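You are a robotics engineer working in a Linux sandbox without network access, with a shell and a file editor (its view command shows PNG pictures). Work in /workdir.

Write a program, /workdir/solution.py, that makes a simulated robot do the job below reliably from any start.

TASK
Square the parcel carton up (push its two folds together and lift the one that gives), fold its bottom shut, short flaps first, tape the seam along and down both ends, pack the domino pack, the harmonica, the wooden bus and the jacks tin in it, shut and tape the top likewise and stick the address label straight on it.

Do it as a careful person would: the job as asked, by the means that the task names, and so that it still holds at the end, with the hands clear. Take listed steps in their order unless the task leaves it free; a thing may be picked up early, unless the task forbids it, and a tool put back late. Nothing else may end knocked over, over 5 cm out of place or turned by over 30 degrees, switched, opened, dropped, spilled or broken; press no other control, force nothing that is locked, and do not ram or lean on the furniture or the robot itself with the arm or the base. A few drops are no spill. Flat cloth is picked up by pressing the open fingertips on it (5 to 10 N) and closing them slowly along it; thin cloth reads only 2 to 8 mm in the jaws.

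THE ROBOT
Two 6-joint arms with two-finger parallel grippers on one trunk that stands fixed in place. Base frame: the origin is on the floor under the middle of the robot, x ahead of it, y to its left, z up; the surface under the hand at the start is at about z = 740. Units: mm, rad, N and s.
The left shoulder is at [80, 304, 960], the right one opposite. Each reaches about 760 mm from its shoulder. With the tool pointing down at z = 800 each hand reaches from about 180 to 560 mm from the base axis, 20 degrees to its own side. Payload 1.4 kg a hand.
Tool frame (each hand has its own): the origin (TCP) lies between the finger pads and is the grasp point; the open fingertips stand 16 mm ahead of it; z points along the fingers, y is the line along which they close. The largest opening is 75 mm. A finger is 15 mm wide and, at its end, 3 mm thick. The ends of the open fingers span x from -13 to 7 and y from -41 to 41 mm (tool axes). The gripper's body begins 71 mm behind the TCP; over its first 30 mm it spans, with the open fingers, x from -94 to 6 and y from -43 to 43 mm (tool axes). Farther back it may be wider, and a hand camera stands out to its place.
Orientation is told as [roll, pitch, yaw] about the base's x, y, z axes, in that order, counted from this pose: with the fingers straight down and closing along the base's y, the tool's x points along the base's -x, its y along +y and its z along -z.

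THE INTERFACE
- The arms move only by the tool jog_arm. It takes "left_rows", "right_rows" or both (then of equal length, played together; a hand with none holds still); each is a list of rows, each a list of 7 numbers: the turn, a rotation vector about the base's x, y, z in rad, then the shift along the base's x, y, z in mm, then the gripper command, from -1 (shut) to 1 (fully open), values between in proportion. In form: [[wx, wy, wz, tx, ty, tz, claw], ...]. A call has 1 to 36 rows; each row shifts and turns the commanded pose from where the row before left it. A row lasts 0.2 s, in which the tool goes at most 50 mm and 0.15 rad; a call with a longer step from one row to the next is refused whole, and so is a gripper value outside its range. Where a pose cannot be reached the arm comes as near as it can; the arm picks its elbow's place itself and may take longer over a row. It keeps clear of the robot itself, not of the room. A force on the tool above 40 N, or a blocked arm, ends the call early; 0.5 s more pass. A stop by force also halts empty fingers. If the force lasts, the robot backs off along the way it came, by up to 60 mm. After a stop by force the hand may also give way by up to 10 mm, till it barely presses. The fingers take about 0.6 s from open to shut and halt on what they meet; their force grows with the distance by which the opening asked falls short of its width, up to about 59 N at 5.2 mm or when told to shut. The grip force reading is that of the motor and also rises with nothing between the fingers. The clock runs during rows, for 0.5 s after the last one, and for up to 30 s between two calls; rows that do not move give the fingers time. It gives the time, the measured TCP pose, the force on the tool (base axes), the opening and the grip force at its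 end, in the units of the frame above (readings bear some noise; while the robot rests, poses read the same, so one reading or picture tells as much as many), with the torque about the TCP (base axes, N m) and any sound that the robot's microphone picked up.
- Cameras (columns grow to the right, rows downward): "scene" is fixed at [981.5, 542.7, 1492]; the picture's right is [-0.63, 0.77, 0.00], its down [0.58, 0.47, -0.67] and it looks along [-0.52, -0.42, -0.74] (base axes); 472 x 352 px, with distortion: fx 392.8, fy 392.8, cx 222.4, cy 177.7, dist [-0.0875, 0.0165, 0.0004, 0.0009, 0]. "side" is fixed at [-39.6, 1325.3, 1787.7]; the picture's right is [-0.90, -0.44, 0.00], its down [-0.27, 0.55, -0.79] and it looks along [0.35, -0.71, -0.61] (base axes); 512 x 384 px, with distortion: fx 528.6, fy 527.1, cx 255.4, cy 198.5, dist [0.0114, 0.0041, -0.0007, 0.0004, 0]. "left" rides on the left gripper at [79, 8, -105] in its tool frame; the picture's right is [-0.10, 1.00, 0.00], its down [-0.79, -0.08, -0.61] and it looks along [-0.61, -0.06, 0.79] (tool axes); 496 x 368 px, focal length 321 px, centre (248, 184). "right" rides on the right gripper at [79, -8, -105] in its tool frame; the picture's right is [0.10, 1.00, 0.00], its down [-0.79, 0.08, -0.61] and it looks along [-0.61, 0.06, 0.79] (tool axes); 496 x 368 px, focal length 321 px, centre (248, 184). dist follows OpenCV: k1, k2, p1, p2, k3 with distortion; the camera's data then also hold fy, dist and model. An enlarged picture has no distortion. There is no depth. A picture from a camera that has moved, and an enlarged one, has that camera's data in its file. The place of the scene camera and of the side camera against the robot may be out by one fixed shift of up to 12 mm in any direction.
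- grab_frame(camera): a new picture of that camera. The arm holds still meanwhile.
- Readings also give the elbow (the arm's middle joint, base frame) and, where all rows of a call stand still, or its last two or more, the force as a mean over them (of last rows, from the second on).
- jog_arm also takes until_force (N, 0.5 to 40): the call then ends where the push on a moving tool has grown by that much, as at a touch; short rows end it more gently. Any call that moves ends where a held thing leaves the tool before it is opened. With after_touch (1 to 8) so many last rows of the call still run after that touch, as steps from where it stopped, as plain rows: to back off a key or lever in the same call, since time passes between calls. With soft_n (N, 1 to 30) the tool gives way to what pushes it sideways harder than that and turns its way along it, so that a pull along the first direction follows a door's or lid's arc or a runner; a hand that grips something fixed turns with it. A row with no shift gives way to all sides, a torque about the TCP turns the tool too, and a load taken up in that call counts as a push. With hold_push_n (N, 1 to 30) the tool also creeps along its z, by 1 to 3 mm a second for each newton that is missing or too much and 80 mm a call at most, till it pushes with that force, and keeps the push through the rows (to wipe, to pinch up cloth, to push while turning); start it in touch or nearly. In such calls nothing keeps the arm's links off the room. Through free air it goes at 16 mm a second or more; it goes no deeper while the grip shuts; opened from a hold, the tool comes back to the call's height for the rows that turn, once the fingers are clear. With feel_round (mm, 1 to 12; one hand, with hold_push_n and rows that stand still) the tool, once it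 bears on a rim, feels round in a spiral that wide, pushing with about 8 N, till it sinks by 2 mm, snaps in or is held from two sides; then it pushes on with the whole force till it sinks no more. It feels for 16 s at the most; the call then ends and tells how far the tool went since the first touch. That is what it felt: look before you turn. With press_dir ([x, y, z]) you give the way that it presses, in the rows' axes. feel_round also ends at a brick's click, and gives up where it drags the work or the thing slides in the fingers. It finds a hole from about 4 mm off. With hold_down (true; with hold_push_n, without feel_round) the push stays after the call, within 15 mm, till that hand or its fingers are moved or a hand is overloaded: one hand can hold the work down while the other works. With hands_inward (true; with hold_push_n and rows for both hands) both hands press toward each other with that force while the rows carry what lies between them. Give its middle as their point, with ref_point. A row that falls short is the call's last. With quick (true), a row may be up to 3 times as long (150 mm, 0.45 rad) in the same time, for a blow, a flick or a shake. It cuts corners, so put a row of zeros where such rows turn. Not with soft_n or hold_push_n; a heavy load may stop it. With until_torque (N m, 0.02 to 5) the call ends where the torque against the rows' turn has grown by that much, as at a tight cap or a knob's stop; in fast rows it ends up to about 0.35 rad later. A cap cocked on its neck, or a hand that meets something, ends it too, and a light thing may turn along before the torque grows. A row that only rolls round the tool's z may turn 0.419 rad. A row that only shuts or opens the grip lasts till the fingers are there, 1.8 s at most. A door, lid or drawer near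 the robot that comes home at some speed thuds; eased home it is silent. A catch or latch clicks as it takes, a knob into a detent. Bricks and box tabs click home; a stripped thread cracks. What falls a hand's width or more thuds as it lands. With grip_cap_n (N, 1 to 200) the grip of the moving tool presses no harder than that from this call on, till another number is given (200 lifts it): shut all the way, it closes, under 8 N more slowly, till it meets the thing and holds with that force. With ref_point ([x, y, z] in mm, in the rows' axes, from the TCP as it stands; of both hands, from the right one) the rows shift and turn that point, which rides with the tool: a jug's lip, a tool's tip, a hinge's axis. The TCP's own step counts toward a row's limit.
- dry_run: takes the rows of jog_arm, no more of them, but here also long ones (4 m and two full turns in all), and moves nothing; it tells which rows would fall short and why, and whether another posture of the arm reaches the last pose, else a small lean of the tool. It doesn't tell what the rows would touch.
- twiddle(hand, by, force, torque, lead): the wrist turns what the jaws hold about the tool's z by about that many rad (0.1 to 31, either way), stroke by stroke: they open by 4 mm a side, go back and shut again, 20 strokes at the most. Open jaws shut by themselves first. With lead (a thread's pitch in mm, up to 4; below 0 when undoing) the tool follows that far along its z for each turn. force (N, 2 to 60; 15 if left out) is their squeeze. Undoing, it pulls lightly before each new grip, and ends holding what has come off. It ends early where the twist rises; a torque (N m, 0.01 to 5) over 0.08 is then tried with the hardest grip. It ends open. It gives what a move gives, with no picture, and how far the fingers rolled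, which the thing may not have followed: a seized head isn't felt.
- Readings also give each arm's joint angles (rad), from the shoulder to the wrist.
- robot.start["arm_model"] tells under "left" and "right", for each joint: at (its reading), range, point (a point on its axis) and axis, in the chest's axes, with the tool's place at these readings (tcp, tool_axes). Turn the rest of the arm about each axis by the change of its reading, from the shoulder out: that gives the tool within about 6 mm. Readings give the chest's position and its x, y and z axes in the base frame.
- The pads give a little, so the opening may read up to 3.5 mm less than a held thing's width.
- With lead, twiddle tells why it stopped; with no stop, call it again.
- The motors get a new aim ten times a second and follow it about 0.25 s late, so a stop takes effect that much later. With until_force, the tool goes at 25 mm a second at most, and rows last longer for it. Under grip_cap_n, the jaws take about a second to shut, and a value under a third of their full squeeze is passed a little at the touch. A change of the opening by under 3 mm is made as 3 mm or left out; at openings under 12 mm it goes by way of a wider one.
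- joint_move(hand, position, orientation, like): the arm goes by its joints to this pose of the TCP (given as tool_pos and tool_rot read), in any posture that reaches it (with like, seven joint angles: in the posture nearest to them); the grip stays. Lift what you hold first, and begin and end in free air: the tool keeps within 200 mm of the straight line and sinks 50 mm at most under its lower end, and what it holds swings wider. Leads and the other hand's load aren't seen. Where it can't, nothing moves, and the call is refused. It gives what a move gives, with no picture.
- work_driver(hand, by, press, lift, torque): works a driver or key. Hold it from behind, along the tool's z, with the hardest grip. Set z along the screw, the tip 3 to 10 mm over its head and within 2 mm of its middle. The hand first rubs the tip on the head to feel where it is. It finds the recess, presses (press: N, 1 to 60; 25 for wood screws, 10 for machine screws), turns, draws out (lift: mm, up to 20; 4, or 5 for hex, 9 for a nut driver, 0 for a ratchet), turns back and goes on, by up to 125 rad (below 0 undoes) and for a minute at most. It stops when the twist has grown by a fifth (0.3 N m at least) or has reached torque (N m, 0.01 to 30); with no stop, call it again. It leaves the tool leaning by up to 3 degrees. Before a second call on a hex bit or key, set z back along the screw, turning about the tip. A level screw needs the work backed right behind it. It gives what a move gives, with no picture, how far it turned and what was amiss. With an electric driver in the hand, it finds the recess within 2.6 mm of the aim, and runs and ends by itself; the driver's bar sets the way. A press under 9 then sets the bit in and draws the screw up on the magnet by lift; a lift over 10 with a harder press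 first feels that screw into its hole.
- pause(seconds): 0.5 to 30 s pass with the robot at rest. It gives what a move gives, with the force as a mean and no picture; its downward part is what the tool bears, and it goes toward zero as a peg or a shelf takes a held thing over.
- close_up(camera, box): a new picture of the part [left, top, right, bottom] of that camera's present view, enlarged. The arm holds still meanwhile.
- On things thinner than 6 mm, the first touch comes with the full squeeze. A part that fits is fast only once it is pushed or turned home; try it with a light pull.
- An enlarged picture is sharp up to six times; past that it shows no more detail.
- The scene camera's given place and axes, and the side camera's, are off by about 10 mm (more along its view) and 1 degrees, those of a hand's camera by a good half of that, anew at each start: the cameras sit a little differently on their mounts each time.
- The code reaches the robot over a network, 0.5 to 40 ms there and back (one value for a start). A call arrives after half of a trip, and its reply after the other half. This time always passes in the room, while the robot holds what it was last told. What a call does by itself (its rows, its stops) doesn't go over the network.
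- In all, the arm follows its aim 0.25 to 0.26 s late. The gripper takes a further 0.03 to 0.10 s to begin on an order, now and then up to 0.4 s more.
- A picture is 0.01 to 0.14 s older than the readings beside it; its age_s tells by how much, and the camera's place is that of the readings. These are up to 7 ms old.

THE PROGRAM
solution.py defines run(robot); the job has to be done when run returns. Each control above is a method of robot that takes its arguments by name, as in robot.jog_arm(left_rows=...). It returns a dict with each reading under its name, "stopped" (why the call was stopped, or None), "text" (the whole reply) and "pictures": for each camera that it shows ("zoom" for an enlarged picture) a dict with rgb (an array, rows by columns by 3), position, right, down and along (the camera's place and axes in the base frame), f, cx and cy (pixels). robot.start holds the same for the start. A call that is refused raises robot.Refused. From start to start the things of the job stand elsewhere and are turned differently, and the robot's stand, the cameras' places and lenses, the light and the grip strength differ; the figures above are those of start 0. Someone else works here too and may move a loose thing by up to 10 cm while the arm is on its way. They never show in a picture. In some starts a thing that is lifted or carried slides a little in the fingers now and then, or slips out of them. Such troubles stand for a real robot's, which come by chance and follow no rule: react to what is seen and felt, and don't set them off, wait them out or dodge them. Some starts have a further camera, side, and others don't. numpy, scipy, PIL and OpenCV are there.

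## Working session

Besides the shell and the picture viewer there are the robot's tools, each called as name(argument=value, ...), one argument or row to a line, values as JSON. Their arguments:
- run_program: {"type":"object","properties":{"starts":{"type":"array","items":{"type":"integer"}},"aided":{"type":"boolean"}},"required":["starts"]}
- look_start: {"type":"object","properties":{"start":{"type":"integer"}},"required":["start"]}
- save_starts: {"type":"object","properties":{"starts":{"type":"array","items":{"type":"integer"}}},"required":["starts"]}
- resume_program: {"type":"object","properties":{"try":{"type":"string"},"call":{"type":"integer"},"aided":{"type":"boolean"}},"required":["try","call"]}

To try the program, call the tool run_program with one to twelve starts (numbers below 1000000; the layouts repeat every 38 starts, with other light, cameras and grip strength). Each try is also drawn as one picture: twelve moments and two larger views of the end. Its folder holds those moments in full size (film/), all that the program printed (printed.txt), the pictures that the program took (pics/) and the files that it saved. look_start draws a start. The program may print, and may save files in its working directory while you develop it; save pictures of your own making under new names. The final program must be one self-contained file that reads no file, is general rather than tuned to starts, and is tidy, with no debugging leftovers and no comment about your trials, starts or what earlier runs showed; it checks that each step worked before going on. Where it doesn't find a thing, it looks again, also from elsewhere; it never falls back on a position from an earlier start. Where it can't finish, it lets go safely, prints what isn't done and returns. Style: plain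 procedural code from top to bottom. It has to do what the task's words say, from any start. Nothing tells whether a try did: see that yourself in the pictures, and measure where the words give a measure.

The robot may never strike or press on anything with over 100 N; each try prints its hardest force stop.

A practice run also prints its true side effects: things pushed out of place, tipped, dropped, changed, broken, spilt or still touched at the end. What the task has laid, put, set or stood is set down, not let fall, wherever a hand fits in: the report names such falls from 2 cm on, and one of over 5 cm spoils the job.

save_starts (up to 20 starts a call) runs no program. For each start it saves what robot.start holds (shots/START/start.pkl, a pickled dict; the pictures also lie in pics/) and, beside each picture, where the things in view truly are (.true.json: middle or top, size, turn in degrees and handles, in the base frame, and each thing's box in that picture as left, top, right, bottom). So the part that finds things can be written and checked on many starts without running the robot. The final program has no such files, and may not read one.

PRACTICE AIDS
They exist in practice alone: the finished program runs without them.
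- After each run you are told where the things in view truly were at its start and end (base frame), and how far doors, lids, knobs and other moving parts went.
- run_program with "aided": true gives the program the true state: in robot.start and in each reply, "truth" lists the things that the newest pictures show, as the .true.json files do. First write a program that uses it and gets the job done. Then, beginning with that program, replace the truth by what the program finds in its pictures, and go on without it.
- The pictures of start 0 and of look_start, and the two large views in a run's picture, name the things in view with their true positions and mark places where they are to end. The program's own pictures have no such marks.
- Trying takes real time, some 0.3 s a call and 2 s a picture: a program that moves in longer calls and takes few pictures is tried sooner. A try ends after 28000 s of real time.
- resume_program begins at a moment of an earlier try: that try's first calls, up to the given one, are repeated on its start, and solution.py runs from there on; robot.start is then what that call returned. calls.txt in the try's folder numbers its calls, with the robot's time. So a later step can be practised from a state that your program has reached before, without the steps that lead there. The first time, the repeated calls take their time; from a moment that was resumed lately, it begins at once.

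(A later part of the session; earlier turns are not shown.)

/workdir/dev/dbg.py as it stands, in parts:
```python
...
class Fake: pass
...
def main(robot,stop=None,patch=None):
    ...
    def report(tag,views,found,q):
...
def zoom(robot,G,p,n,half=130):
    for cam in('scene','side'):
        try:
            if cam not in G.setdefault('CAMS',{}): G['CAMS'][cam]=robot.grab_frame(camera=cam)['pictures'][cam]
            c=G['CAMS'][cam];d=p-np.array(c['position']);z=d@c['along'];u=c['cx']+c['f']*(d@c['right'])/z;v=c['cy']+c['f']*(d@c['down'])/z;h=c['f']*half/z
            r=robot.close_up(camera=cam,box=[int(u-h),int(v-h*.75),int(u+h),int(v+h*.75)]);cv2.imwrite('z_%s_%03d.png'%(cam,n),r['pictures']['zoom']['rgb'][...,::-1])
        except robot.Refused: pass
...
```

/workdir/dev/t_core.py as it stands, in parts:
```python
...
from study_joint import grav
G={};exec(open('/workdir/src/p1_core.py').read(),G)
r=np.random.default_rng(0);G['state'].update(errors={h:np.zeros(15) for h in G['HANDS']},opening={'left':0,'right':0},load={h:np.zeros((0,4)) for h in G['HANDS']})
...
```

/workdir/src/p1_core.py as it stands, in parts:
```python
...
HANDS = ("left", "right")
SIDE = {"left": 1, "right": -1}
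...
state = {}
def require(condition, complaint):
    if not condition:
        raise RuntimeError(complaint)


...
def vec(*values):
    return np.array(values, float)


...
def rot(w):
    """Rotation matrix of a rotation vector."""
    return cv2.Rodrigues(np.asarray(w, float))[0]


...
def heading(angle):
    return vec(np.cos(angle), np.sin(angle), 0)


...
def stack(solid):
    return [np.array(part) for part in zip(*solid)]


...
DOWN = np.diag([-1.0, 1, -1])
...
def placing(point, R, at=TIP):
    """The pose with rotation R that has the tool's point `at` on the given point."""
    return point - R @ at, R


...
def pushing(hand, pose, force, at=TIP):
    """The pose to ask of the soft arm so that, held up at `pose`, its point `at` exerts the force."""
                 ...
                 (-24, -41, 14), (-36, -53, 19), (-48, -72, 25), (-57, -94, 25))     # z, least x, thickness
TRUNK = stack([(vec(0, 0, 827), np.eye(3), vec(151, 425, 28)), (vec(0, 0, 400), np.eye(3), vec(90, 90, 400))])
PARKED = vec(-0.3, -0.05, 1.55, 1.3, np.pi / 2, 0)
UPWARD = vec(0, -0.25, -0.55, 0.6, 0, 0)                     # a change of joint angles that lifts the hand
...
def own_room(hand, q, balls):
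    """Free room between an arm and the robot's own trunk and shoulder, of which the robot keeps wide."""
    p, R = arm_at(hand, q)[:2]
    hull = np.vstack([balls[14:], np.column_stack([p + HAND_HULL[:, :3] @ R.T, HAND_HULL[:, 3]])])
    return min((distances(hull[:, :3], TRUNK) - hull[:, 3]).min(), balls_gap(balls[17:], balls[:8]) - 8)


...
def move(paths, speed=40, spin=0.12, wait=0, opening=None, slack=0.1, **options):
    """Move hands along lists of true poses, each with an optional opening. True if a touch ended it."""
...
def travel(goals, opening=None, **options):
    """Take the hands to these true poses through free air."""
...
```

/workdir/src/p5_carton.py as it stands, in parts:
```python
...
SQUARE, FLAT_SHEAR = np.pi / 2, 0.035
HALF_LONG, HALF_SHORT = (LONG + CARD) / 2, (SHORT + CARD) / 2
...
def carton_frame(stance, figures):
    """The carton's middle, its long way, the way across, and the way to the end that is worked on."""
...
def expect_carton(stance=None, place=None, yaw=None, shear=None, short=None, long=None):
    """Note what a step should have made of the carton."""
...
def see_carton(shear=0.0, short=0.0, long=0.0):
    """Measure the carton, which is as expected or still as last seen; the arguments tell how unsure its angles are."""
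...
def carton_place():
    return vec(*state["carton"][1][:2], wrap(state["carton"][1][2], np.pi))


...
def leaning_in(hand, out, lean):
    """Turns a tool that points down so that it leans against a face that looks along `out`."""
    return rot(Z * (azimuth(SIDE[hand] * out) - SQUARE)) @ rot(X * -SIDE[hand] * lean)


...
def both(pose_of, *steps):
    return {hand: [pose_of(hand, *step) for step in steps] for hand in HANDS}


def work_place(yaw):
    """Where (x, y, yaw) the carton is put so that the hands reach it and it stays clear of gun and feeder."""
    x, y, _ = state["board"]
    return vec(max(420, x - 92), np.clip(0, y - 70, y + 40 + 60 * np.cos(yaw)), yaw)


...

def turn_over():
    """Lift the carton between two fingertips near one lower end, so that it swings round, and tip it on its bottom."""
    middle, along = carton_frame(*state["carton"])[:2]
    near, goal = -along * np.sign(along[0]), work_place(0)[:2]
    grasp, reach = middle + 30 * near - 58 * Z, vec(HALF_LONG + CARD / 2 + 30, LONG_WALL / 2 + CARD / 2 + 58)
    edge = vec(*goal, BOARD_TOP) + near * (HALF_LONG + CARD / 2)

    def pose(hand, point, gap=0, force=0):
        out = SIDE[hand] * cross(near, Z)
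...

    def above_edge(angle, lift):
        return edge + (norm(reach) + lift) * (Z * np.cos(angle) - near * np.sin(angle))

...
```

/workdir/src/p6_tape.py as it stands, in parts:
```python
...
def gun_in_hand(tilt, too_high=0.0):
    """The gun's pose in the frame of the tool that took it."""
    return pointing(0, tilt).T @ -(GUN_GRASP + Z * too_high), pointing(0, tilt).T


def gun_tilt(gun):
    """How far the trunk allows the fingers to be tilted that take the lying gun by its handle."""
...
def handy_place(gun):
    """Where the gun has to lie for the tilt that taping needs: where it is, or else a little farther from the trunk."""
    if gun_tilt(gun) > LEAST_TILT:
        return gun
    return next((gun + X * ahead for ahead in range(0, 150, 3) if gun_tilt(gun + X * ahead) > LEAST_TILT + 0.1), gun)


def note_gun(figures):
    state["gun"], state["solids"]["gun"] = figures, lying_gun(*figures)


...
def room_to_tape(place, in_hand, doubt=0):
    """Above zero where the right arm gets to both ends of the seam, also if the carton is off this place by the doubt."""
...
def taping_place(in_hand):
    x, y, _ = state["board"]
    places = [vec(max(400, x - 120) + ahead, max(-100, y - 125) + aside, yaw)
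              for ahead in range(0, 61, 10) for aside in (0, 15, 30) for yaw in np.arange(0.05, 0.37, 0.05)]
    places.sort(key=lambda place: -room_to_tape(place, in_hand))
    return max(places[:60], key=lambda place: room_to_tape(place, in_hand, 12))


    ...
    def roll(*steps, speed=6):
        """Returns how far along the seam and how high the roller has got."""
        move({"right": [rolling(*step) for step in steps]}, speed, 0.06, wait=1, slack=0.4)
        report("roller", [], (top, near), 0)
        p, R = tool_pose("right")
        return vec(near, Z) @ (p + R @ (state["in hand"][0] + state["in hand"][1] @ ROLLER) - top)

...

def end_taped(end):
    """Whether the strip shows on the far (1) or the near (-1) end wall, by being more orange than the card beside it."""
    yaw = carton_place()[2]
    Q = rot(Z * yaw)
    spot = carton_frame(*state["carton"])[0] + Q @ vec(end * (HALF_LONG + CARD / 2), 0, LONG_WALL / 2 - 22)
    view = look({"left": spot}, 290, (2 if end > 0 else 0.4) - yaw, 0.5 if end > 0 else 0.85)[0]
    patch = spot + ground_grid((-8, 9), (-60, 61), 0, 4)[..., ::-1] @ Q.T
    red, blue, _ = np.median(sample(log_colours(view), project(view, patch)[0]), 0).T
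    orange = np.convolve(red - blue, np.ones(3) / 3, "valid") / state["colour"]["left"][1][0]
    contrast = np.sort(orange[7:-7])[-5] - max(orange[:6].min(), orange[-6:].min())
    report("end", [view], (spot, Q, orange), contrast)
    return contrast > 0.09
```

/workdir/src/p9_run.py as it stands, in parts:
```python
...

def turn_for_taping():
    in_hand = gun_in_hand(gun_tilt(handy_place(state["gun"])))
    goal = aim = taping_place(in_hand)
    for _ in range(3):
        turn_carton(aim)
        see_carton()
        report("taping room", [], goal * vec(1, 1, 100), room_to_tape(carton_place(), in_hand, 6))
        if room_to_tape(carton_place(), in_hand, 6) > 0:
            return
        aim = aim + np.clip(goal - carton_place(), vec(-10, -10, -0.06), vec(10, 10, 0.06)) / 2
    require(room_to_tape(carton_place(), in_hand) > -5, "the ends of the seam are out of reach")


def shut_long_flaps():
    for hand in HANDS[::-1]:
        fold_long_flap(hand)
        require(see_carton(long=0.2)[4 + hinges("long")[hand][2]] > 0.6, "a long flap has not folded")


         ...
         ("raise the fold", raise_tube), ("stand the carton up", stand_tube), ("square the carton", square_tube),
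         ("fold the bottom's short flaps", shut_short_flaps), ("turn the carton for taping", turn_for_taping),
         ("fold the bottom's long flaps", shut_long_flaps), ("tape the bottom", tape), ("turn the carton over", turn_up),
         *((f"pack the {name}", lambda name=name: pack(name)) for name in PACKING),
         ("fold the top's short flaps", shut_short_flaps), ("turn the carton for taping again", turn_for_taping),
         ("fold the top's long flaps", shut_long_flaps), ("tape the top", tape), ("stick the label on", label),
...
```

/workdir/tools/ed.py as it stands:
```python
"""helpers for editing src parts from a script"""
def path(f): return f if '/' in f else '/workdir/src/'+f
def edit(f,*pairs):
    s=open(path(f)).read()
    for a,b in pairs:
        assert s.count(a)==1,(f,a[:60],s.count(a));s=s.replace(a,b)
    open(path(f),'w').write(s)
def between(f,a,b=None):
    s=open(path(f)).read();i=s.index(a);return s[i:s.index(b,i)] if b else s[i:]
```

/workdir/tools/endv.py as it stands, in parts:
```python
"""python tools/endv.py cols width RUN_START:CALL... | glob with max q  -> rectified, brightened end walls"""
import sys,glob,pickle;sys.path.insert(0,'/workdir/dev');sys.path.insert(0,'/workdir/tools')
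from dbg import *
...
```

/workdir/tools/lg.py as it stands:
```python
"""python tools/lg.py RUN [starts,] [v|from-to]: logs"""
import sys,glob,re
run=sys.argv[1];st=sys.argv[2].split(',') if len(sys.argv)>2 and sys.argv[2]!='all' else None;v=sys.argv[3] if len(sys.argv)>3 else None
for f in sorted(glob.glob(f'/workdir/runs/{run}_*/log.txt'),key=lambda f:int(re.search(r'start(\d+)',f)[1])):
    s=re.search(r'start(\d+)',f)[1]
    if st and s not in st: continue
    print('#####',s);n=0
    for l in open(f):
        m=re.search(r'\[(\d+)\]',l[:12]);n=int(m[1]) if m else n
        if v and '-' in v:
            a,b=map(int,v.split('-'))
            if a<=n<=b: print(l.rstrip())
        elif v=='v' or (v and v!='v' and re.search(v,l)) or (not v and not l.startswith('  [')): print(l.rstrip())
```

```bash
cd /workdir; cat > /tmp/e.py <<'EOF'
import sys;sys.path.insert(0,'/workdir/tools')
from ed import *
edit('p1_core.py',
("""TRUNK = stack([(vec(0, 0, 827), np.eye(3), vec(151, 425, 28)), (vec(0, 0, 400), np.eye(3), vec(90, 90, 400))])
""","""TRUNK = stack([(vec(0, 0, 827), np.eye(3), vec(151, 425, 28)), (vec(0, 0, 400), np.eye(3), vec(90, 90, 400)),
               (vec(-20, 0, 1300), np.eye(3), vec(30, 30, 450))])           # plate, column and mast
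"""),
("hull = np.vstack([balls[14:], ","hull = np.vstack([balls[8:], "))
edit('p5_carton.py',
(between('p5_carton.py','def turn_over():','    def above_edge'),
'''def on_long_wall(hand, point, yaw, gap=0, force=0):
    """The shut fingertips on their long wall of a standing carton, beside a point in its middle plane."""
    out = SIDE[hand] * heading(yaw + SQUARE)
    R = leaning_in(hand, out, 0.78) @ rot(Y * -0.24) @ DOWN
    return pushing(hand, placing(point + out * (HALF_SHORT + CARD + gap), R), -force * out)


def slide_carton(goal):
    """Slide and turn the standing carton, held between the fingertips of both hands."""
    start, height = carton_place(), carton_frame(*state["carton"])[0][2] + 25

    def pose(hand, share, gap=0, force=0, lift=0):
        x, y, yaw = start + (goal - start) * share
        return on_long_wall(hand, vec(x, y, height + lift), yaw, gap, force)

    travel({hand: pose(hand, 0, 30, lift=25) for hand in HANDS}, opening=0)
    move(both(pose, (0, 20), (0, 3)), 15)
    move(both(pose, (0, 0, 5)), 4, wait=2)
    move(both(pose, (0.5, 0, 5), (1, 0, 5)), 6, wait=2)
    move(both(pose, (1,), (1, 10), (1, 30, 0, 25)), 6)
    expect_carton(place=goal[:2], yaw=state["carton"][1][2] + goal[2] - start[2])


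def turn_over():
    """Lift the carton between two fingertips near one lower end, so that it swings round, and tip it on its bottom."""
    middle, yaw, goal = carton_frame(*state["carton"])[0], carton_place()[2], work_place(0)[:2]
    near = -heading(yaw)
    grasp, reach = middle + 30 * near - 58 * Z, vec(HALF_LONG + CARD / 2 + 30, LONG_WALL / 2 + CARD / 2 + 58)
    edge = vec(*goal, BOARD_TOP) + near * (HALF_LONG + CARD / 2)

    def pose(hand, point, gap=0, force=0):
        return on_long_wall(hand, point, yaw, gap, force)

'''))
edit('p6_tape.py',
("""def note_gun(figures):""",'''def taping_grip():
    return gun_in_hand(gun_tilt(handy_place(state["gun"])))


def note_gun(figures):'''))
edit('p9_run.py',
(between('p9_run.py','def turn_for_taping():','def shut_long_flaps'),
'''def place_for_taping(bring_carton=turn_carton):
    in_hand = taping_grip()
    goal = aim = taping_place(in_hand)
    for _ in range(3):
        bring_carton(aim)
        see_carton()
        report("taping room", [], goal * vec(1, 1, 100), room_to_tape(carton_place(), in_hand, 6))
        if room_to_tape(carton_place(), in_hand, 6) > 0:
            return
        aim = aim + np.clip(goal - carton_place(), vec(-10, -10, -0.06), vec(10, 10, 0.06)) / 2
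    require(room_to_tape(carton_place(), in_hand) > -5, "the ends of the seam are out of reach")


'''),
("""    in_hand = gun_in_hand(gun_tilt(handy_place(state["gun"])))
    require(room_to_tape(carton_place(), in_hand) > -12, "the ends of the seam are out of reach")
""","""    if room_to_tape(carton_place(), taping_grip()) < 2:
        place_for_taping(slide_carton)
"""),
('("turn the carton for taping", turn_for_taping)','("turn the carton for taping", place_for_taping)'),
('("turn the carton for taping again", turn_for_taping)','("turn the carton for taping again", place_for_taping)'))
EOF
python3 /tmp/e.py; cat dev/feas.py | head -70
```

```text
"""offline: run the steps with a perfect robot on the true layouts; report reach and clearance"""
import sys;sys.path.insert(0,'/workdir/dev')
from drv import *;import lib,traceback,os
def setup(s):
    G=load();S=G['state'];T=lib.alltruth(s);H=G['HANDS'];vec=G['vec']
    r0=pickle.load(open(f'/workdir/shots/{s}/start.pkl','rb'));r0={k:v for k,v in r0.items() if k!='pictures'}
    class Rb: start=r0;Refused=KeyError
    G['begin'](Rb);E,B,F=pickle.load(open('/workdir/dev/cache_0.pkl','rb'))
    for h in H:
        k=pickle.load(open(f'/workdir/shots/0/start.pkl','rb'))['pictures'][h];r=pickle.load(open(f'/workdir/shots/0/start.pkl','rb'))
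        p,R=vec(*r[h+'_tool_pos']),lib.Rrpy(r[h+'_tool_rot']);S['mount'][h]=R.T@(k['position']-p),R.T@G['axes'](k['right'],k['down'],k['along'])
    b=T['packing board'];c=T['parcel carton'];yaw=np.radians(c['yaw']+90);cc=vec(*c['centre'])-G['rot'](G['Z']*yaw)@G['Y']*75
    B=vec(*b['centre'][:2],np.radians(b['yaw']+90));xy=lambda n,d=0:vec(*T[n]['centre'][:2],np.radians(T[n]['yaw']+d))
    lab=xy('address label',90) if 'address label' in T else vec(B[0]+68,B[1]+310,0)
    S['board']=B;G['furnish'](vec(*cc[:2],yaw),xy('red tape gun'),lab)
    S['items']={}
    for n in G['ITEMS']:
        G['note_item'](n,xy(n) if n in T else vec(*(B[:2]+{'domino pack':(-130,420),'wooden bus':(20,-430),'jacks tin':(-30,300),'harmonica':(-130,270)}[n]),.3))
    W={};S['reading']=dict(r0,text='',stopped=None)
    def note(k,v,what):
        if v<W.get(k,(1e9,))[0]: W[k]=(v,what)
    def command(name,**kw):
        r=S['reading']
        if name!='jog_arm': return r
        P={h:G['read_pose'](h) for h in H};n=len(next(v for k,v in kw.items() if 'rows' in k))
        for i in range(n):
            for h in H:
                if h+'_rows' in kw:
                    w=np.array(kw[h+'_rows'][i]);P[h]=P[h][0]+w[3:6],G['rot'](w[:3])@P[h][1];S['opening'][h]=o=(w[6]+1)*37.5
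                    assert np.linalg.norm(w[:3])<=.15 and np.linalg.norm(w[3:6])<=50
                    r[h+'_grip_width']=o if o>0 else S.get("width",3)
            if i%2==0 or i==n-1:
                Q={h:G['joints_for'](h,*P[h]) for h in H};Bl={h:G['arm_balls'](h,Q[h][0],G['tool_balls'](h)) for h in H}
                note('gap',G['balls_gap'](*Bl.values()),'')
                for h in H:
                    if h+'_rows' not in kw: continue
                    note('ik',Q[h][1]*100,h[0]+str(int(np.minimum(Q[h][0]-G['JOINT_LOW'],G['JOINT_HIGH']-Q[h][0]).argmin())))
                    note('trunk',G['own_room'](h,Q[h][0],Bl[h]),h[0])
                    for k,sol in S['solids'].items():
                        if k not in('carton','table',S.get('touch'),S.get('touch')=='label' and 'feeder'): note('room',(G['distances'](Bl[h][4:,:3],G['stack'](sol))-Bl[h][4:,3]).min(),h[0]+':'+k[:5]+':'+[f.name for f in traceback.extract_stack() if 'src/p' in f.filename and f.name not in('play','move')][-1]+str(P[h][0][2].round()))
        S['heard']+='rip'
        for h in H: r[h+'_tool_pos']=P[h][0];r[h+'_tool_rot']=lib.rpy_of(P[h][1])
        W['rows']=(W.get('rows',(0,))[0]+n,'');return r
    def see_carton(*a,**k):
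        m=G['carton_frame'](*S['carton'])[0];G['look']({h:m+G['Z']*25 for h in H},450,1.2);return S['carton'][1]
    def see_flat():
        G['look']({h:vec(*G['flat_place']()[:2],749)+G['Y']*60*G['SIDE'][h] for h in H},360,1.0,1.2);return G['flat_place']()
    def find_gun():
        G['look']({'right':vec(*S['gun'][:2],749)},330,0,1.3);S['width']=22;S['touch']='gun';return S['gun']
    def see_item(n,v,near=None): S['width']=G['ITEMS'][n][0][1];S['touch']=n;return S['items'][n].copy(),1
    def see_label(v): S['touch']='label';return S['label'],1
    G.update(see_item=see_item,see_label=see_label,measure_held=lambda n:0,gun_still_there=lambda:1,seam_taped=lambda:1,carton_gapes=lambda:1,print=lambda *a:0,signal=lambda *a:0,fit_shape=lambda v,s,sh,g,sp:(g,1))
    bw=G['best_way']
    def best_way(n,f):
        w=bw(n,f);note('grasp',G['room_at_item'](n,G['item_grasp'](n,f,*w),G['obstacles']([n])),n[:4]);return w
    G['best_way']=best_way
    sa=G['set_aside']
    def set_aside(n): a=S['items'][n];w=S['way'];sa(n);W['aside %s %s %s>%s'%(n[:4],np.round(w,1),(a-S['board'])[:2].round(),((S['items'][n]-S['board'])*[1,1,10]).round())]=(-1,'')
    G['set_aside']=set_aside
    fr=G['find_route'];jl=G['joint_line']
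    def find_route(*a):
        n=[0]
        def j(*b): n[0]+=1;return jl(*b)
        G['joint_line']=j;r=fr(*a);note('tries',-n[0]//3,'');return r
    G.update(find_route=find_route,command=command,report=lambda *a:0,snapshot=lambda h:None,see_carton=see_carton,see_flat=see_flat,find_gun=find_gun,follow_gun=lambda:0,sheet_signal=lambda *a:0,signal=lambda *a,**k:0,fit_shape=lambda v,s,sh,g,*a:(g,1),likeness=lambda *a:1)
    return G,S,W,T
def go(s,patch=None,last=99):
    G,S,W,T=setup(s);o=f"{s} {S['board'][:2].round()}";t=time.time()
    if patch: patch(G)
    for name,step in G['STEPS'][1:last]:
```

```bash
cd /workdir; sed -n '70,$p' dev/feas.py; cat dev/drv.py | head -30
```

```text
    for name,step in G['STEPS'][1:last]:
        W.clear();S['width']=3;S['touch']=None
        try: step()
        except RuntimeError as e: o+=f'\n   FAIL {name}: {e} @{traceback.extract_tb(e.__traceback__)[2].name}';break
        bad=[f'{k} {v:.0f}{w}' for k,(v,w) in W.items() if v<dict(grasp=4,ik=3,gap=6,trunk=0,room=3,rows=0,tries=-100).get(k,0)]
        bad=[b for b in bad if 'aside' not in b or os.environ.get('ASIDE')]
        if bad: o+=f' | {name[-12:]}: '+' '.join(bad)
    return o
if __name__=='__main__':
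    from multiprocessing import Pool
    for o in Pool(2).imap(go,[int(a) for a in sys.argv[1:]] or range(38)): print(o,flush=True)
"""dev driver: loads the parts into one namespace G and records pictures with truth"""
import glob,pickle,cv2,numpy as np,time
np.set_printoptions(precision=1,suppress=True,linewidth=200)
def load(upto=9):
    G={}
    for f in sorted(glob.glob('/workdir/src/p[0-9]_*.py'))[:upto]: exec(compile(open(f).read(),f,'exec'),G)
    return G
def pack(k): return dict(k,rgb=cv2.imencode('.png',k['rgb'])[1])
def unpack(k): return dict(k,rgb=cv2.imdecode(k['rgb'],1))
def survey(G,f,n=99):
    """views of a run-084 style recording"""
    V=pickle.load(open(f,'rb'));S=G['state'];H=G['HANDS'];T={};views=[]
    S.update(mount={},errors={h:np.zeros(15) for h in H},opening={h:75 for h in H},load={h:np.zeros((0,4)) for h in H})
    from lib import rpy_of
    for i in range(0,min(len(V),n),2):
        S['reading']={h+k:val for h,_,(p,R),_,_ in V[i:i+2] for k,val in(('_tool_pos',p),('_tool_rot',rpy_of(R)),('_grip_width',74.9))}
        for h,k,_,_,t in V[i:i+2]:
            views.append(G['make_view'](h,unpack(k)));T.update({a['name']:a for a in t or []})
    return (views[:18]+views[20:] if len(views)==22 else views),T

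def calibrated(G,s):
    import os
    f=f'/workdir/dev/cache_{s}.pkl';V,T=survey(G,f'/workdir/runs/084_start{s}/survey.pkl')
    if not os.path.exists(f):
        V,B,F,r=G['calibrate'](V);pickle.dump((G['state']['errors'],B,F),open(f,'wb'))
    E,B,F=pickle.load(open(f,'rb'));G['state']['errors']=E
    V=[G['place_camera'](v,E[v['hand']]) for v in V]
    return [dict(v,free=G['unhidden'](v)) for v in V],T,B,F
def gauge(G,T,B):
    """true (centre,yaw deg) -> my frame"""
```

```bash
cd /workdir; python3 - <<'EOF'
import sys;sys.path.insert(0,'/workdir/tools')
from ed import *
edit('/workdir/dev/feas.py',("S['heard']+='rip'","S['heard']+=['rip']"),
("    bw=G['best_way']\n","""    def end_taped(end):
        yaw=G['carton_place']()[2];spot=G['carton_frame'](*S['carton'])[0]+G['rot'](G['Z']*yaw)@vec(end*113.5,0,23.5)
        G['look']({'left':spot},290,(2 if end>0 else .4)-yaw,.5 if end>0 else .85);return 1
    G['end_taped']=end_taped
    if os.environ.get('SLIDE'):
        ts=G['tape_seam']
        def tape_seam():
            g=G['carton_place']();G['expect_carton'](place=g[:2]+(15,-15),yaw=S['carton'][1][2]+.06);G['slide_carton'](g);see_carton();return ts()
        G['tape_seam']=tape_seam
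    bw=G['best_way']
"""))
EOF
cd dev; SLIDE=1 OMP_NUM_THREADS=1 timeout 570 python3 feas.py > /tmp/feas.txt 2>&1; cut -c1-260 /tmp/feas.txt
```

```text
0 [518.  73.] | n for taping: ik 0r3
   FAIL tape the bottom: the seam is not taped from end to end @require
1 [412.  78.]
   FAIL tape the bottom: the seam is not taped from end to end @require
2 [420. -70.]
   FAIL tape the bottom: the seam is not taped from end to end @require
3 [506.  -6.]
   FAIL tape the bottom: the seam is not taped from end to end @require
4 [455.  30.]
   FAIL tape the bottom: the seam is not taped from end to end @require
5 [488.  37.]
   FAIL tape the bottom: the seam is not taped from end to end @require
6 [511.  28.]
   FAIL tape the bottom: the seam is not taped from end to end @require
7 [507.  94.] | n for taping: ik -0r3
   FAIL tape the bottom: the seam is not taped from end to end @require
8 [458. -68.]
   FAIL tape the bottom: the seam is not taped from end to end @require
9 [499. -84.]
   FAIL tape the bottom: the seam is not taped from end to end @require
10 [467.  84.] | n for taping: ik 2r3
   FAIL tape the bottom: the seam is not taped from end to end @require
11 [455. -81.] | ar the board: ik 2l3
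   FAIL tape the bottom: the seam is not taped from end to end @require
12 [419.  79.]
   FAIL tape the bottom: the seam is not taped from end to end @require
13 [505.  30.]
   FAIL tape the bottom: the seam is not taped from end to end @require
14 [351.  45.]
   FAIL tape the bottom: the seam is not taped from end to end @require
15 [508.  79.]
   FAIL tape the bottom: the seam is not taped from end to end @require
16 [505. -70.]
   FAIL tape the bottom: the seam is not taped from end to end @require
17 [509. -33.]
   FAIL tape the bottom: the seam is not taped from end to end @require
18 [405. -70.]
   FAIL tape the bottom: the seam is not taped from end to end @require
19 [ 456. -111.]
   FAIL tape the bottom: the seam is not taped from end to end @require
20 [410.  39.]
   FAIL tape the bottom: the seam is not taped from end to end @require
21 [410.  84.] | n for taping: ik 2r3
   FAIL tape the bottom: the seam is not taped from end to end @require
22 [460. -10.]
   FAIL tape the bottom: the seam is not taped from end to end @require
23 [ 455. -120.]
   FAIL tape the bottom: the seam is not taped from end to end @require
24 [455. -70.]
   FAIL tape the bottom: the seam is not taped from end to end @require
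25 [452. -13.]
   FAIL tape the bottom: the seam is not taped from end to end @require
26 [456. -20.]
   FAIL tape the bottom: the seam is not taped from end to end @require
27 [ 496. -107.]
   FAIL tape the bottom: the seam is not taped from end to end @require
28 [505. -20.]
   FAIL tape the bottom: the seam is not taped from end to end @require
29 [401. -73.]
   FAIL tape the bottom: the seam is not taped from end to end @require
30 [455.  30.]
   FAIL tape the bottom: the seam is not taped from end to end @require
31 [405.  80.] | ise the fold: trunk -3l
   FAIL tape the bottom: the seam is not taped from end to end @require
32 [463.  96.]
   FAIL tape the bottom: the seam is not taped from end to end @require
33 [541.  23.]
   FAIL tape the bottom: the seam is not taped from end to end @require
34 [516. -71.]
   FAIL tape the bottom: the seam is not taped from end to end @require
35 [403. -80.]
   FAIL tape the bottom: the seam is not taped from end to end @require
36 [418. -73.] | ar the board: ik 3l3
   FAIL tape the bottom: the seam is not taped from end to end @require
37 [406.  -9.]
   FAIL tape the bottom: the seam is not taped from end to end @require
```

```bash
cd /workdir; python3 - <<'EOF'
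import sys;sys.path.insert(0,'/workdir/tools')
from ed import *
edit('/workdir/dev/feas.py',("    if os.environ.get('SLIDE'):\n","    t0=G['tape_seam'];G['tape_seam']=lambda:t0() or 1\n    if os.environ.get('SLIDE'):\n"))
EOF
cd dev; SLIDE=1 OMP_NUM_THREADS=1 timeout 575 python3 feas.py > /tmp/feas.txt 2>&1; cut -c1-260 /tmp/feas.txt
```

```text
0 [518.  73.] | n for taping: ik 0r3 | the label on: tries -238
1 [412.  78.]
2 [420. -70.]
3 [506.  -6.]
4 [455.  30.]
5 [488.  37.]
6 [511.  28.]
7 [507.  94.] | n for taping: ik -0r3 | the label on: tries -436
8 [458. -68.]
9 [499. -84.]
10 [467.  84.] | n for taping: ik 2r3 | the label on: tries -238
11 [455. -81.] | ar the board: ik 2l3
12 [419.  79.]
13 [505.  30.]
14 [351.  45.] | tape the top: room 1r:beyon:tape_seam1000.0
15 [508.  79.] | the label on: tries -238
16 [505. -70.] | e wooden bus: ik 2r3
17 [509. -33.]
18 [405. -70.]
19 [ 456. -111.]
20 [410.  39.]
21 [410.  84.] | n for taping: ik 2r3
22 [460. -10.]
23 [ 455. -120.]
24 [455. -70.]
25 [452. -13.]
26 [456. -20.]
27 [ 496. -107.]
28 [505. -20.]
29 [401. -73.]
30 [455.  30.]
31 [405.  80.] | ise the fold: trunk -3l
32 [463.  96.] | the label on: tries -238
33 [541.  23.]
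34 [516. -71.]
35 [403. -80.]
36 [418. -73.] | ar the board: ik 3l3
37 [406.  -9.]
```

```bash
cd /workdir; cat > solution.py <<'EOF'
import sys;sys.path.insert(0,'/workdir/dev'); import dbg
def patch(G):
    S=G['state'];G['ZOOM']=None
    if S['board'][0]<450:
        g=G['carton_place']()+(18,-20,.07);G['log']('GOAL',g*(1,1,57.3));G['slide_carton'](g);G['see_carton']()
def run(robot): dbg.main(robot,patch=patch,stop='pack')
EOF
```

```text
(no output)
```

resume_program(
  try="103_start132",
  call=130,
)

```text
start 132: the program ran to its end; ended at 613 s after 83 calls; force stops 0; side effects: none; picture: runs/109_start132/film.png
truly, at the start (base frame, mm): parcel carton middle [405.0, 5.0, 751.0], turned -90.0 degrees; domino pack middle [254.0, 326.0, 763.0], turned -155.0 degrees; parcel carton inside top [365.0, 5.0, 827.0], turned -90.0 degrees; harmonica middle [285.0, 215.0, 759.0], turned -93.0 degrees; wooden bus middle [344.0, -523.0, 761.0], turned -108.0 degrees; jacks tin middle [380.0, 366.0, 763.0], turned 164.0 degrees; address label middle [473.0, 240.0, 824.0], turned -90.0 degrees; red tape gun middle [389.0, -371.0, 778.0], turned 2.0 degrees; teal painting shirt middle [381.0, 529.0, 772.0], its own corners (two of the hem, then the upper outer ends) [[296.0, 515.0, 742.0], [373.0, 533.0, 741.0], [429.0, 431.0, 741.0], [324.0, 603.0, 741.0]], the middle of its top edge [471.0, 502.0, 742.0], 20% lying open; parcel carton right bottom flap middle [325.0, -180.0, 753.0], turned to -0.0 degrees (shut 90.0, open 0.0); parcel carton right wall middle [405.0, -180.0, 753.0], turned to 2.0 degrees (shut 90.0, open 0.0); parcel carton back bottom flap middle [321.0, -145.0, 760.0], turned to 0.0 degrees (shut 90.0, open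 0.0); parcel carton back wall middle [405.0, -145.0, 760.0], turned to 178.0 degrees (shut 90.0, open 0.0); parcel carton back top flap middle [489.0, -145.0, 760.0], turned to 0.0 degrees (shut 90.0, open 0.0); label feeder middle [506.0, 240.0, 786.0], turned -90.0 degrees; packing board middle [405.0, -70.0, 744.0], turned -90.0 degrees
truly, at the end (base frame, mm): parcel carton middle [400.0, 73.0, 796.0], turned 11.0 degrees; domino pack middle [254.0, 326.0, 763.0], turned -155.0 degrees; harmonica middle [285.0, 215.0, 759.0], turned -93.0 degrees; wooden bus middle [344.0, -523.0, 761.0], turned -108.0 degrees; jacks tin middle [380.0, 366.0, 763.0], turned 164.0 degrees; address label middle [473.0, 240.0, 824.0], turned -90.0 degrees; parcel carton front top flap middle [400.0, 72.0, 880.0], turned to 1.5 degrees (shut 90.0, open 0.0); parcel carton back top flap middle [436.0, -75.0, 880.0], turned to 1.5 degrees (shut 90.0, open 0.0); parcel carton left top flap middle [309.0, -23.0, 876.0], turned to 1.2 degrees (shut 90.0, open 0.0); parcel carton back wall middle [436.0, -76.0, 796.0], turned to 92.6 degrees (shut 90.0, open 0.0); parcel carton left wall middle [308.0, -23.0, 796.0], turned to 87.4 degrees (shut 90.0, open 0.0); parcel carton right top flap middle [528.0, 21.0, 876.0], turned to 0.0 degrees (shut 90.0, open 0.0); packing board middle [405.0, -70.0, 744.0], turned -90.0 degrees; parcel carton left bottom flap middle [345.0, -14.0, 755.0], turned to 91.3 degrees (shut 90.0, open 0.0); parcel carton front bottom flap middle [407.0, 36.0, 751.0], turned to 90.3 degrees (shut 90.0, open 0.0); parcel carton back bottom flap middle [429.0, -38.0, 751.0], turned to 90.3 degrees (shut 90.0, open 0.0)
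truly, parts that move: parcel carton right bottom flap turns from 90 (shut) to 0 (open) degrees: -0 at the start, -0 to 92.3 on the way, 90.3 at the end; parcel carton right wall turns from 90 (shut) to 0 (open) degrees: 2 at the start, 2 to 87.5 on the way, 87.4 at the end; parcel carton back bottom flap turns from 90 (shut) to 0 (open) degrees: 0 at the start, 0 to 90.4 on the way, 90.3 at the end; parcel carton back wall turns from 90 (shut) to 0 (open) degrees: 178 at the start, 92.5 to 178 on the way, 92.6 at the end; parcel carton back top flap turns from 90 (shut) to 0 (open) degrees: 0 at the start, -2.7 to 2.1 on the way, 1.5 at the end; parcel carton front bottom flap turns from 90 (shut) to 0 (open) degrees: 52.3 at the start, 52.3 to 90.4 on the way, 90.3 at the end; parcel carton left bottom flap turns from 90 (shut) to 0 (open) degrees: 93 at the start, 91.3 to 93 on the way, 91.3 at the end; parcel carton right top flap turns from 90 (shut) to 0 (open) degrees: -0 at the start, -0 to -0 on the way, 0 at the end
/workdir/dev/lib.py:345: RuntimeWarning: Mean of empty slice.
  R=Rot.align_vectors(o-o.mean(0),a-a.mean(0))[0].as_matrix();c=o.mean(0)-R@a.mean(0)
  ret = ret.dtype.type(ret / rcount)
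stopped before pack the harmonica
```

resume_program(
  try="103_start131",
  call=126,
)

```text
start 131: the program ran to its end; ended at 744 s after 122 calls; force stops 0; side effects: none; picture: runs/110_start131/film.png
truly, at the start (base frame, mm): parcel carton middle [510.0, 42.0, 751.0], turned -91.0 degrees; domino pack middle [384.0, 383.0, 763.0], turned 12.0 degrees; parcel carton inside top [470.0, 43.0, 827.0], turned -91.0 degrees; harmonica middle [362.0, 218.0, 759.0], turned 135.0 degrees; wooden bus middle [454.0, -460.0, 764.0], turned 78.0 degrees; jacks tin middle [484.0, 284.0, 763.0], turned -125.0 degrees; address label middle [582.0, 276.0, 824.0], turned -91.0 degrees; parcel carton left bottom flap middle [431.0, 78.0, 757.0], turned to 0.0 degrees (shut 90.0, open 0.0); parcel carton front bottom flap middle [426.0, 43.0, 751.0], turned to 0.0 degrees (shut 90.0, open 0.0); parcel carton back bottom flap middle [424.0, -107.0, 760.0], turned to 0.0 degrees (shut 90.0, open 0.0); parcel carton left wall middle [511.0, 77.0, 757.0], turned to 2.0 degrees (shut 90.0, open 0.0); parcel carton right bottom flap middle [427.0, -142.0, 753.0], turned to -0.0 degrees (shut 90.0, open 0.0); label feeder middle [615.0, 275.0, 786.0], turned -91.0 degrees; parcel carton left top flap middle [590.0, 76.0, 757.0], turned to 0.0 degrees (shut 90.0, open 0.0); parcel carton back wall middle [508.0, -108.0, 760.0], turned to 178.0 degrees (shut 90.0, open 0.0); packing board middle [509.0, -33.0, 744.0], turned -91.0 degrees
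truly, at the end (base frame, mm): parcel carton middle [386.0, 71.0, 796.0], turned 9.0 degrees; domino pack middle [385.0, 383.0, 763.0], turned 12.0 degrees; parcel carton inside top [398.0, -5.0, 757.0], turned 9.0 degrees; harmonica middle [362.0, 219.0, 759.0], turned 135.0 degrees; wooden bus middle [455.0, -460.0, 764.0], turned 78.0 degrees; jacks tin middle [484.0, 285.0, 763.0], turned -125.0 degrees; address label middle [582.0, 276.0, 824.0], turned -91.0 degrees; parcel carton front top flap middle [386.0, 70.0, 880.0], turned to 1.4 degrees (shut 90.0, open 0.0); parcel carton left top flap middle [291.0, -22.0, 876.0], turned to 0.5 degrees (shut 90.0, open 0.0); parcel carton back top flap middle [417.0, -79.0, 880.0], turned to 1.5 degrees (shut 90.0, open 0.0); parcel carton left wall middle [291.0, -22.0, 796.0], turned to 87.4 degrees (shut 90.0, open 0.0); parcel carton back wall middle [417.0, -80.0, 796.0], turned to 92.6 degrees (shut 90.0, open 0.0); parcel carton right top flap middle [512.0, 14.0, 876.0], turned to 0.0 degrees (shut 90.0, open 0.0); parcel carton front bottom flap middle [392.0, 33.0, 751.0], turned to 90.3 degrees (shut 90.0, open 0.0); parcel carton left bottom flap middle [328.0, -15.0, 755.0], turned to 90.1 degrees (shut 90.0, open 0.0); parcel carton back bottom flap middle [411.0, -42.0, 751.0], turned to 90.2 degrees (shut 90.0, open 0.0)
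truly, parts that move: parcel carton left bottom flap turns from 90 (shut) to 0 (open) degrees: 0 at the start, 0 to 91.8 on the way, 90.1 at the end; parcel carton front bottom flap turns from 90 (shut) to 0 (open) degrees: 0 at the start, 0 to 90.4 on the way, 90.3 at the end; parcel carton back bottom flap turns from 90 (shut) to 0 (open) degrees: 0 at the start, 0 to 90.4 on the way, 90.2 at the end; parcel carton left wall turns from 90 (shut) to 0 (open) degrees: 2 at the start, 2 to 87.5 on the way, 87.4 at the end; parcel carton right bottom flap turns from 90 (shut) to 0 (open) degrees: -0 at the start, -0 to 92.4 on the way, 90.1 at the end; parcel carton left top flap turns from 90 (shut) to 0 (open) degrees: 0 at the start, 0 to 0.5 on the way, 0.5 at the end; parcel carton back wall turns from 90 (shut) to 0 (open) degrees: 178 at the start, 92.5 to 178 on the way, 92.6 at the end; parcel carton right wall turns from 90 (shut) to 0 (open) degrees: 87.5 at the start, 87.4 to 87.5 on the way, 87.4 at the end
/workdir/dev/lib.py:345: RuntimeWarning: Mean of empty slice.
  R=Rot.align_vectors(o-o.mean(0),a-a.mean(0))[0].as_matrix();c=o.mean(0)-R@a.mean(0)
  ret = ret.dtype.type(ret / rcount)
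[173] Could not tape the bottom: the seam is not taped from end to end
stopped before pack the harmonica
```

```bash
cd /workdir; python3 tools/lg.py 109 all 'GOAL|carton q|room|!!|end q|seam q|roller' | cut -c1-150;  python3 tools/lg.py 110 all 'GOAL|carton q|room|!!|end q|seam q|roller' | cut -c1-150
```

```text
##### 132
GOAL [ 432.  -108.8   20.9]
[139] carton q0.73 [ 434.5 -106.5    0.4    1.6    1.6    1.6    0.9    0.9]
[148] carton q0.81 [411.3 -85.4   0.2   1.6   1.6   1.6   0.9   0.9]
[148] taping room q18.52 [410. -85.  25.]
[170] roller q0.00 along -123.4 side 0.9 up -35.6 psi 0.33 roll 0.01 yaw 0.20
[171] roller q0.00 along -121.8 side 2.0 up 5.4 psi 0.44 roll 0.01 yaw 0.01
[172] roller q0.00 along -81.9 side 3.3 up 8.1 psi 0.65 roll 0.01 yaw -0.01
[177] roller q0.00 along 94.2 side 1.8 up 8.7 psi 0.86 roll 0.01 yaw 0.00
[178] roller q0.00 along 135.5 side -0.4 up -20.7 psi 0.83 roll -0.01 yaw 0.01
[179] roller q0.00 along 122.3 side 5.3 up -36.8 psi 0.87 roll 0.02 yaw 0.01
[180] roller q0.00 along 124.2 side 4.2 up -36.4 psi 0.62 roll 0.02 yaw -0.00
[181] roller q0.00 along 138.9 side 1.9 up 50.8 psi 0.79 roll 0.01 yaw -0.00
[195] carton q0.85 [412.7 -82.3   0.2   1.6   1.6   1.6   1.4   1.4]
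[195] seam q0.62 [65. 64. 62. 65.]
[197] end q0.44 0 0 1 10 28 38 42 43 45 34 2 -1 -1 0 -2
[200] end q0.53 0 -3 3 19 53 55 53 56 56 44 8 3 7 3 5
[213] carton q0.88 [402.9  -0.7   0.2   1.6   0.    0.   -0.    0. ]
##### 131
[148] roller q0.00 along -125.6 side 0.8 up -35.1 psi 0.34 roll 0.01 yaw 0.20
[149] roller q0.00 along -124.5 side -1.0 up 5.7 psi 0.45 roll -0.00 yaw 0.00
[150] roller q0.00 along -84.8 side -0.8 up 9.2 psi 0.67 roll 0.01 yaw -0.02
[155] roller q0.00 along 91.2 side -0.5 up 11.4 psi 0.89 roll 0.01 yaw -0.01
[156] roller q0.00 along 136.0 side -4.2 up -20.3 psi 0.83 roll -0.01 yaw -0.00
[157] roller q0.00 along 120.6 side 0.4 up -35.8 psi 0.89 roll 0.01 yaw -0.01
[158] roller q0.00 along 121.7 side -0.8 up -36.0 psi 0.63 roll 0.00 yaw -0.01
[159] roller q0.00 along 139.7 side -4.9 up 50.2 psi 0.80 roll -0.00 yaw -0.01
[173] carton q0.83 [ 423.7 -101.7    0.2    1.6    1.6    1.6    1.4    1.4]
[173] seam q0.61 [66. 64. 61. 65.]
!! [173] Could not tape the bottom: the seam is not taped from end to end tape:118 require:24
[184] carton q0.85 [ 421.  -103.8    0.2    1.5    1.5    1.6    1.1    1.5]
[205] roller q0.00 along -126.5 side 1.1 up -30.1 psi 0.34 roll 0.01 yaw 0.20
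[206] roller q0.00 along -123.3 side -1.4 up 8.7 psi 0.44 roll -0.00 yaw 0.01
[207] roller q0.00 along -80.7 side -0.1 up 10.0 psi 0.65 roll 0.00 yaw -0.01
[212] roller q0.00 along 93.5 side -0.0 up 11.4 psi 0.87 roll 0.00 yaw 0.00
[213] roller q0.00 along 136.0 side -3.4 up -18.3 psi 0.82 roll -0.02 yaw 0.01
[214] roller q0.00 along 119.2 side 2.6 up -31.3 psi 0.88 roll 0.01 yaw 0.00
[215] roller q0.00 along 120.8 side 0.4 up -31.8 psi 0.62 roll 0.00 yaw 0.00
[216] roller q0.00 along 139.5 side -1.5 up 53.2 psi 0.79 roll -0.01 yaw -0.00
[230] carton q0.85 [ 424.4 -101.7    0.2    1.5    1.5    1.6    1.2    1.5]
[230] seam q0.62 [67. 64. 62. 65.]
[233] end q0.57 0 0 6 37 55 57 58 60 47 9 2 2 2 1 1
[236] end q0.39 0 0 1 11 33 37 38 37 39 36 10 0 0 0 0
[248] carton q0.84 [394.2  -5.9   0.2   1.5   0.    0.   -0.   -0.1]
```

```bash
cd /workdir; python3 tools/lg.py 110 all 'heard' | cut -c1-150; python3 tools/lg.py 109 all 'heard' | cut -c1-150; grep -h "heard.*snap" runs/10[0-3]_*/log.txt | awk '{z=$0; sub(/.*\[ */,"",z); print}' | cut -c1-110 | grep -v "10[2-5][0-9]\.\] F\[-[3-8]" | head -30
```

```text
##### 131
  [148] r r [ 515.  -69. 1062.] F[ 5.  1. -6.] w21.8  heard: rip, rip
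  [150] r r [ 418.  -93. 1088.] F[ 3. -0.  5.] w21.8  heard: snap, rip
  [154] r r [ 212. -132. 1067.] F[1. 0. 3.] w21.8  heard: rip, rip, rip, rip, rip
  [157] r r [ 183. -136. 1022.] F[-5. -2. -2.] w21.8  heard: rip, rip
  [158] r r [ 220. -129. 1047.] F[-5. -2. -5.] w21.8  heard: snap
  [205] r r [ 517.  -66. 1067.] F[ 5.  1. -6.] w21.8  heard: rip, rip
  [206] r r [ 495.  -75. 1102.] F[-2.  0. -5.] w21.8  heard: rip
  [207] r r [ 418.  -90. 1090.] F[3. 1. 6.] w21.8  heard: rip
  [211] r r [ 214. -126. 1070.] F[2. 0. 2.] w21.8  heard: rip, rip, rip, rip, rip
  [214] r r [ 187. -133. 1027.] F[-5. -0. -2.] w21.8  heard: rip
  [215] r r [ 224. -125. 1052.] F[-5. -1. -4.] w21.8  heard: snap
##### 132
  [170] r r [ 503.  -42. 1062.] F[ 5.  1. -6.] w21.9  heard: rip, rip
  [172] r r [ 408.  -72. 1088.] F[2. 1. 4.] w21.9  heard: rip
  [176] r r [ 205. -118. 1068.] F[1. 0. 3.] w21.9  heard: rip, rip, rip, rip, rip
  [179] r r [ 177. -126. 1022.] F[-6. -0. -4.] w21.9  heard: rip, rip
  [180] r r [ 213. -117. 1047.] F[-6.  0. -7.] w21.9  heard: snap
  [388] r r [ 255. -151.  967.] F[-6. -1. -5.] w22.0  heard: snap
  [389] r r [ 267. -151.  979.] F[-6. -1. -6.] w21.9  heard: snap, rip, snap
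  [378] r r [ 257. -155.  965.] F[-6. -2. -5.] w21.8  heard: rip, snap, rip, snap, rip, snap, rip, snap
  [353] r r [ 271. -155.  968.] F[-6. -2. -4.] w21.9  heard: rip, snap
  [451] r r [ 214. -112.  939.] F[-2. -2. -4.] w21.8  heard: snap, rip
  [455] r r [ 379. -180.  906.] F[-0.  0. -2.] w21.8  heard: snap
  [506] r r [249. -94. 969.] F[-7. -1. -6.] w22.0  heard: snap
  [345] r r [546.  18. 989.] F[ 3.  2. -6.] w21.8  heard: rip, snap, rip, snap, rip
  [358] r r [ 413. -179.  907.] F[-0. -1. -4.] w21.8  heard: snap
  [409] r r [265. -88. 970.] F[-6. -2. -6.] w21.8  heard: snap
  [399] r r [ 256. -160.  965.] F[-5. -2. -6.] w21.8  heard: rip, snap, rip, snap
  [367] r r [532. -42. 986.] F[ 4.  2. -5.] w21.8  heard: rip, snap, rip
  [376] r r [ 218. -174.  939.] F[-4. -0. -4.] w21.8  heard: rip, snap, rip
  [380] r r [ 381. -305.  882.] F[-0.  0. -2.] w21.8  heard: snap
  [366] r r [531.  -4. 989.] F[ 5.  1. -5.] w21.8  heard: rip, snap, rip
  [379] r r [ 444. -204.  921.] F[-1. -1. -3.] w21.8  heard: snap
  [443] r r [533.  -4. 989.] F[ 4.  1. -4.] w21.8  heard: rip, snap, rip
  [452] r r [ 220. -133.  949.] F[-5. -2. -3.] w21.8  heard: rip, snap, rip
  [453] r r [ 215. -134. 1049.] F[ 0.  1. -4.] w21.8  heard: snap
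  [412] r r [ 251. -152.  976.] F[-6. -1. -5.] w21.8  heard: rip, snap
  [481] r r [ 254. -147.  967.] F[-7. -2. -2.] w21.8  heard: snap, rip, snap, rip, snap
  [395] r r [ 249. -128.  967.] F[-5. -2. -6.] w21.8  heard: rip, snap
  [363] r r [ 259. -111.  975.] F[-6. -2. -5.] w21.9  heard: rip, snap
  [229] r r [ 405. -385.  819.] F[ 0. -0. -3.] w21.7  heard: snap
  [501] r r [ 270. -165.  970.] F[-8. -2. -5.] w21.7  heard: rip, snap
  [390] r r [ 269. -169.  970.] F[-6. -1. -5.] w21.8  heard: snap, rip, snap
  [398] r r [ 251. -128.  971.] F[-5. -1. -4.] w21.8  heard: rip, snap
  [361] r r [ 252. -129.  973.] F[-5. -2. -4.] w21.9  heard: rip, snap
  [356] r r [ 260. -146.  967.] F[-6. -2. -6.] w21.8  heard: rip, snap
  [154] r r [ 213. -129. 1072.] F[5. 3. 2.] w21.8  heard: snap
```

```bash
cd /workdir; cat > solution.py <<'EOF'
import sys;sys.path.insert(0,'/workdir/dev')
import dbg
def hook(G,L,zoom):
    S=G['state'];w=L['wall'];r=G['ROLLER_RADIUS'];roll=L['roll']
    roll((-w,-14,.38,5.5));roll((-w,-8,.42,2),(-w,6,.45,1.5))
    roll((3-w,17,.52,.5),(15-w,21,.58),(26-w,19,.6));roll((30-w,r,.6,0,5));roll((-80,r,.65,0,7))
    roll((-50,r,.65,0,7));zoom(-110,80)
    raise SystemError('done')
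def run(robot): dbg.main(robot,patch=lambda G:G.update(HOOK=hook))
EOF
```

```text
(no output)
```

resume_program(
  try="103_start131",
  call=126,
)

```text
start 131: the program ran to its end; ended at 451 s after 32 calls; force stops 0; side effects: parcel front bottom is still touched; parcel gun is still touched; picture: runs/111_start131/film.png
truly, at the start (base frame, mm): parcel carton middle [510.0, 42.0, 751.0], turned -91.0 degrees; domino pack middle [384.0, 383.0, 763.0], turned 12.0 degrees; parcel carton inside top [470.0, 43.0, 827.0], turned -91.0 degrees; harmonica middle [362.0, 218.0, 759.0], turned 135.0 degrees; wooden bus middle [454.0, -460.0, 764.0], turned 78.0 degrees; jacks tin middle [484.0, 284.0, 763.0], turned -125.0 degrees; address label middle [582.0, 276.0, 824.0], turned -91.0 degrees; parcel carton left bottom flap middle [431.0, 78.0, 757.0], turned to 0.0 degrees (shut 90.0, open 0.0); parcel carton front bottom flap middle [426.0, 43.0, 751.0], turned to 0.0 degrees (shut 90.0, open 0.0); parcel carton back bottom flap middle [424.0, -107.0, 760.0], turned to 0.0 degrees (shut 90.0, open 0.0); parcel carton left wall middle [511.0, 77.0, 757.0], turned to 2.0 degrees (shut 90.0, open 0.0); parcel carton right bottom flap middle [427.0, -142.0, 753.0], turned to -0.0 degrees (shut 90.0, open 0.0); label feeder middle [615.0, 275.0, 786.0], turned -91.0 degrees; parcel carton left top flap middle [590.0, 76.0, 757.0], turned to 0.0 degrees (shut 90.0, open 0.0); parcel carton back wall middle [508.0, -108.0, 760.0], turned to 178.0 degrees (shut 90.0, open 0.0); packing board middle [509.0, -33.0, 744.0], turned -91.0 degrees
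truly, at the end (base frame, mm): parcel carton middle [409.0, -20.0, 870.0], turned -169.0 degrees; domino pack middle [384.0, 383.0, 763.0], turned 12.0 degrees; parcel carton inside top [423.0, -95.0, 910.0], turned -169.0 degrees; harmonica middle [362.0, 218.0, 759.0], turned 135.0 degrees; wooden bus middle [454.0, -460.0, 764.0], turned 78.0 degrees; jacks tin middle [484.0, 285.0, 763.0], turned -125.0 degrees; address label middle [582.0, 276.0, 824.0], turned -91.0 degrees; parcel carton right bottom flap middle [348.0, -111.0, 910.0], turned to 92.4 degrees (shut 90.0, open 0.0); parcel carton right wall middle [310.0, -117.0, 870.0], turned to 87.4 degrees (shut 90.0, open 0.0); red tape gun middle [426.0, -107.0, 1072.0], turned 12.0 degrees; parcel carton back bottom flap middle [424.0, -135.0, 916.0], turned to 89.6 degrees (shut 90.0, open 0.0); parcel carton front bottom flap middle [416.0, -58.0, 915.0], turned to 90.4 degrees (shut 90.0, open 0.0); parcel carton back wall middle [431.0, -172.0, 870.0], turned to 92.6 degrees (shut 90.0, open 0.0); parcel carton right top flap middle [310.0, -117.0, 790.0], turned to 0.0 degrees (shut 90.0, open 0.0); parcel carton left bottom flap middle [492.0, -81.0, 911.0], turned to 91.8 degrees (shut 90.0, open 0.0); parcel carton back top flap middle [432.0, -175.0, 787.0], turned to -4.4 degrees (shut 90.0, open 0.0)
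truly, parts that move: parcel carton left bottom flap turns from 90 (shut) to 0 (open) degrees: 0 at the start, 0 to 91.8 on the way, 91.8 at the end; parcel carton front bottom flap turns from 90 (shut) to 0 (open) degrees: 0 at the start, 0 to 90.4 on the way, 90.4 at the end; parcel carton back bottom flap turns from 90 (shut) to 0 (open) degrees: 0 at the start, 0 to 89.6 on the way, 89.6 at the end; parcel carton left wall turns from 90 (shut) to 0 (open) degrees: 2 at the start, 2 to 87.5 on the way, 87.5 at the end; parcel carton right bottom flap turns from 90 (shut) to 0 (open) degrees: -0 at the start, -0 to 92.4 on the way, 92.4 at the end; parcel carton left top flap turns from 90 (shut) to 0 (open) degrees: 0 at the start, 0 to 0 on the way, 0 at the end; parcel carton back wall turns from 90 (shut) to 0 (open) degrees: 178 at the start, 92.5 to 178 on the way, 92.6 at the end; parcel carton right wall turns from 90 (shut) to 0 (open) degrees: 87.5 at the start, 87.4 to 87.5 on the way, 87.4 at the end
CRASH tape the bottom SystemError('done')
```

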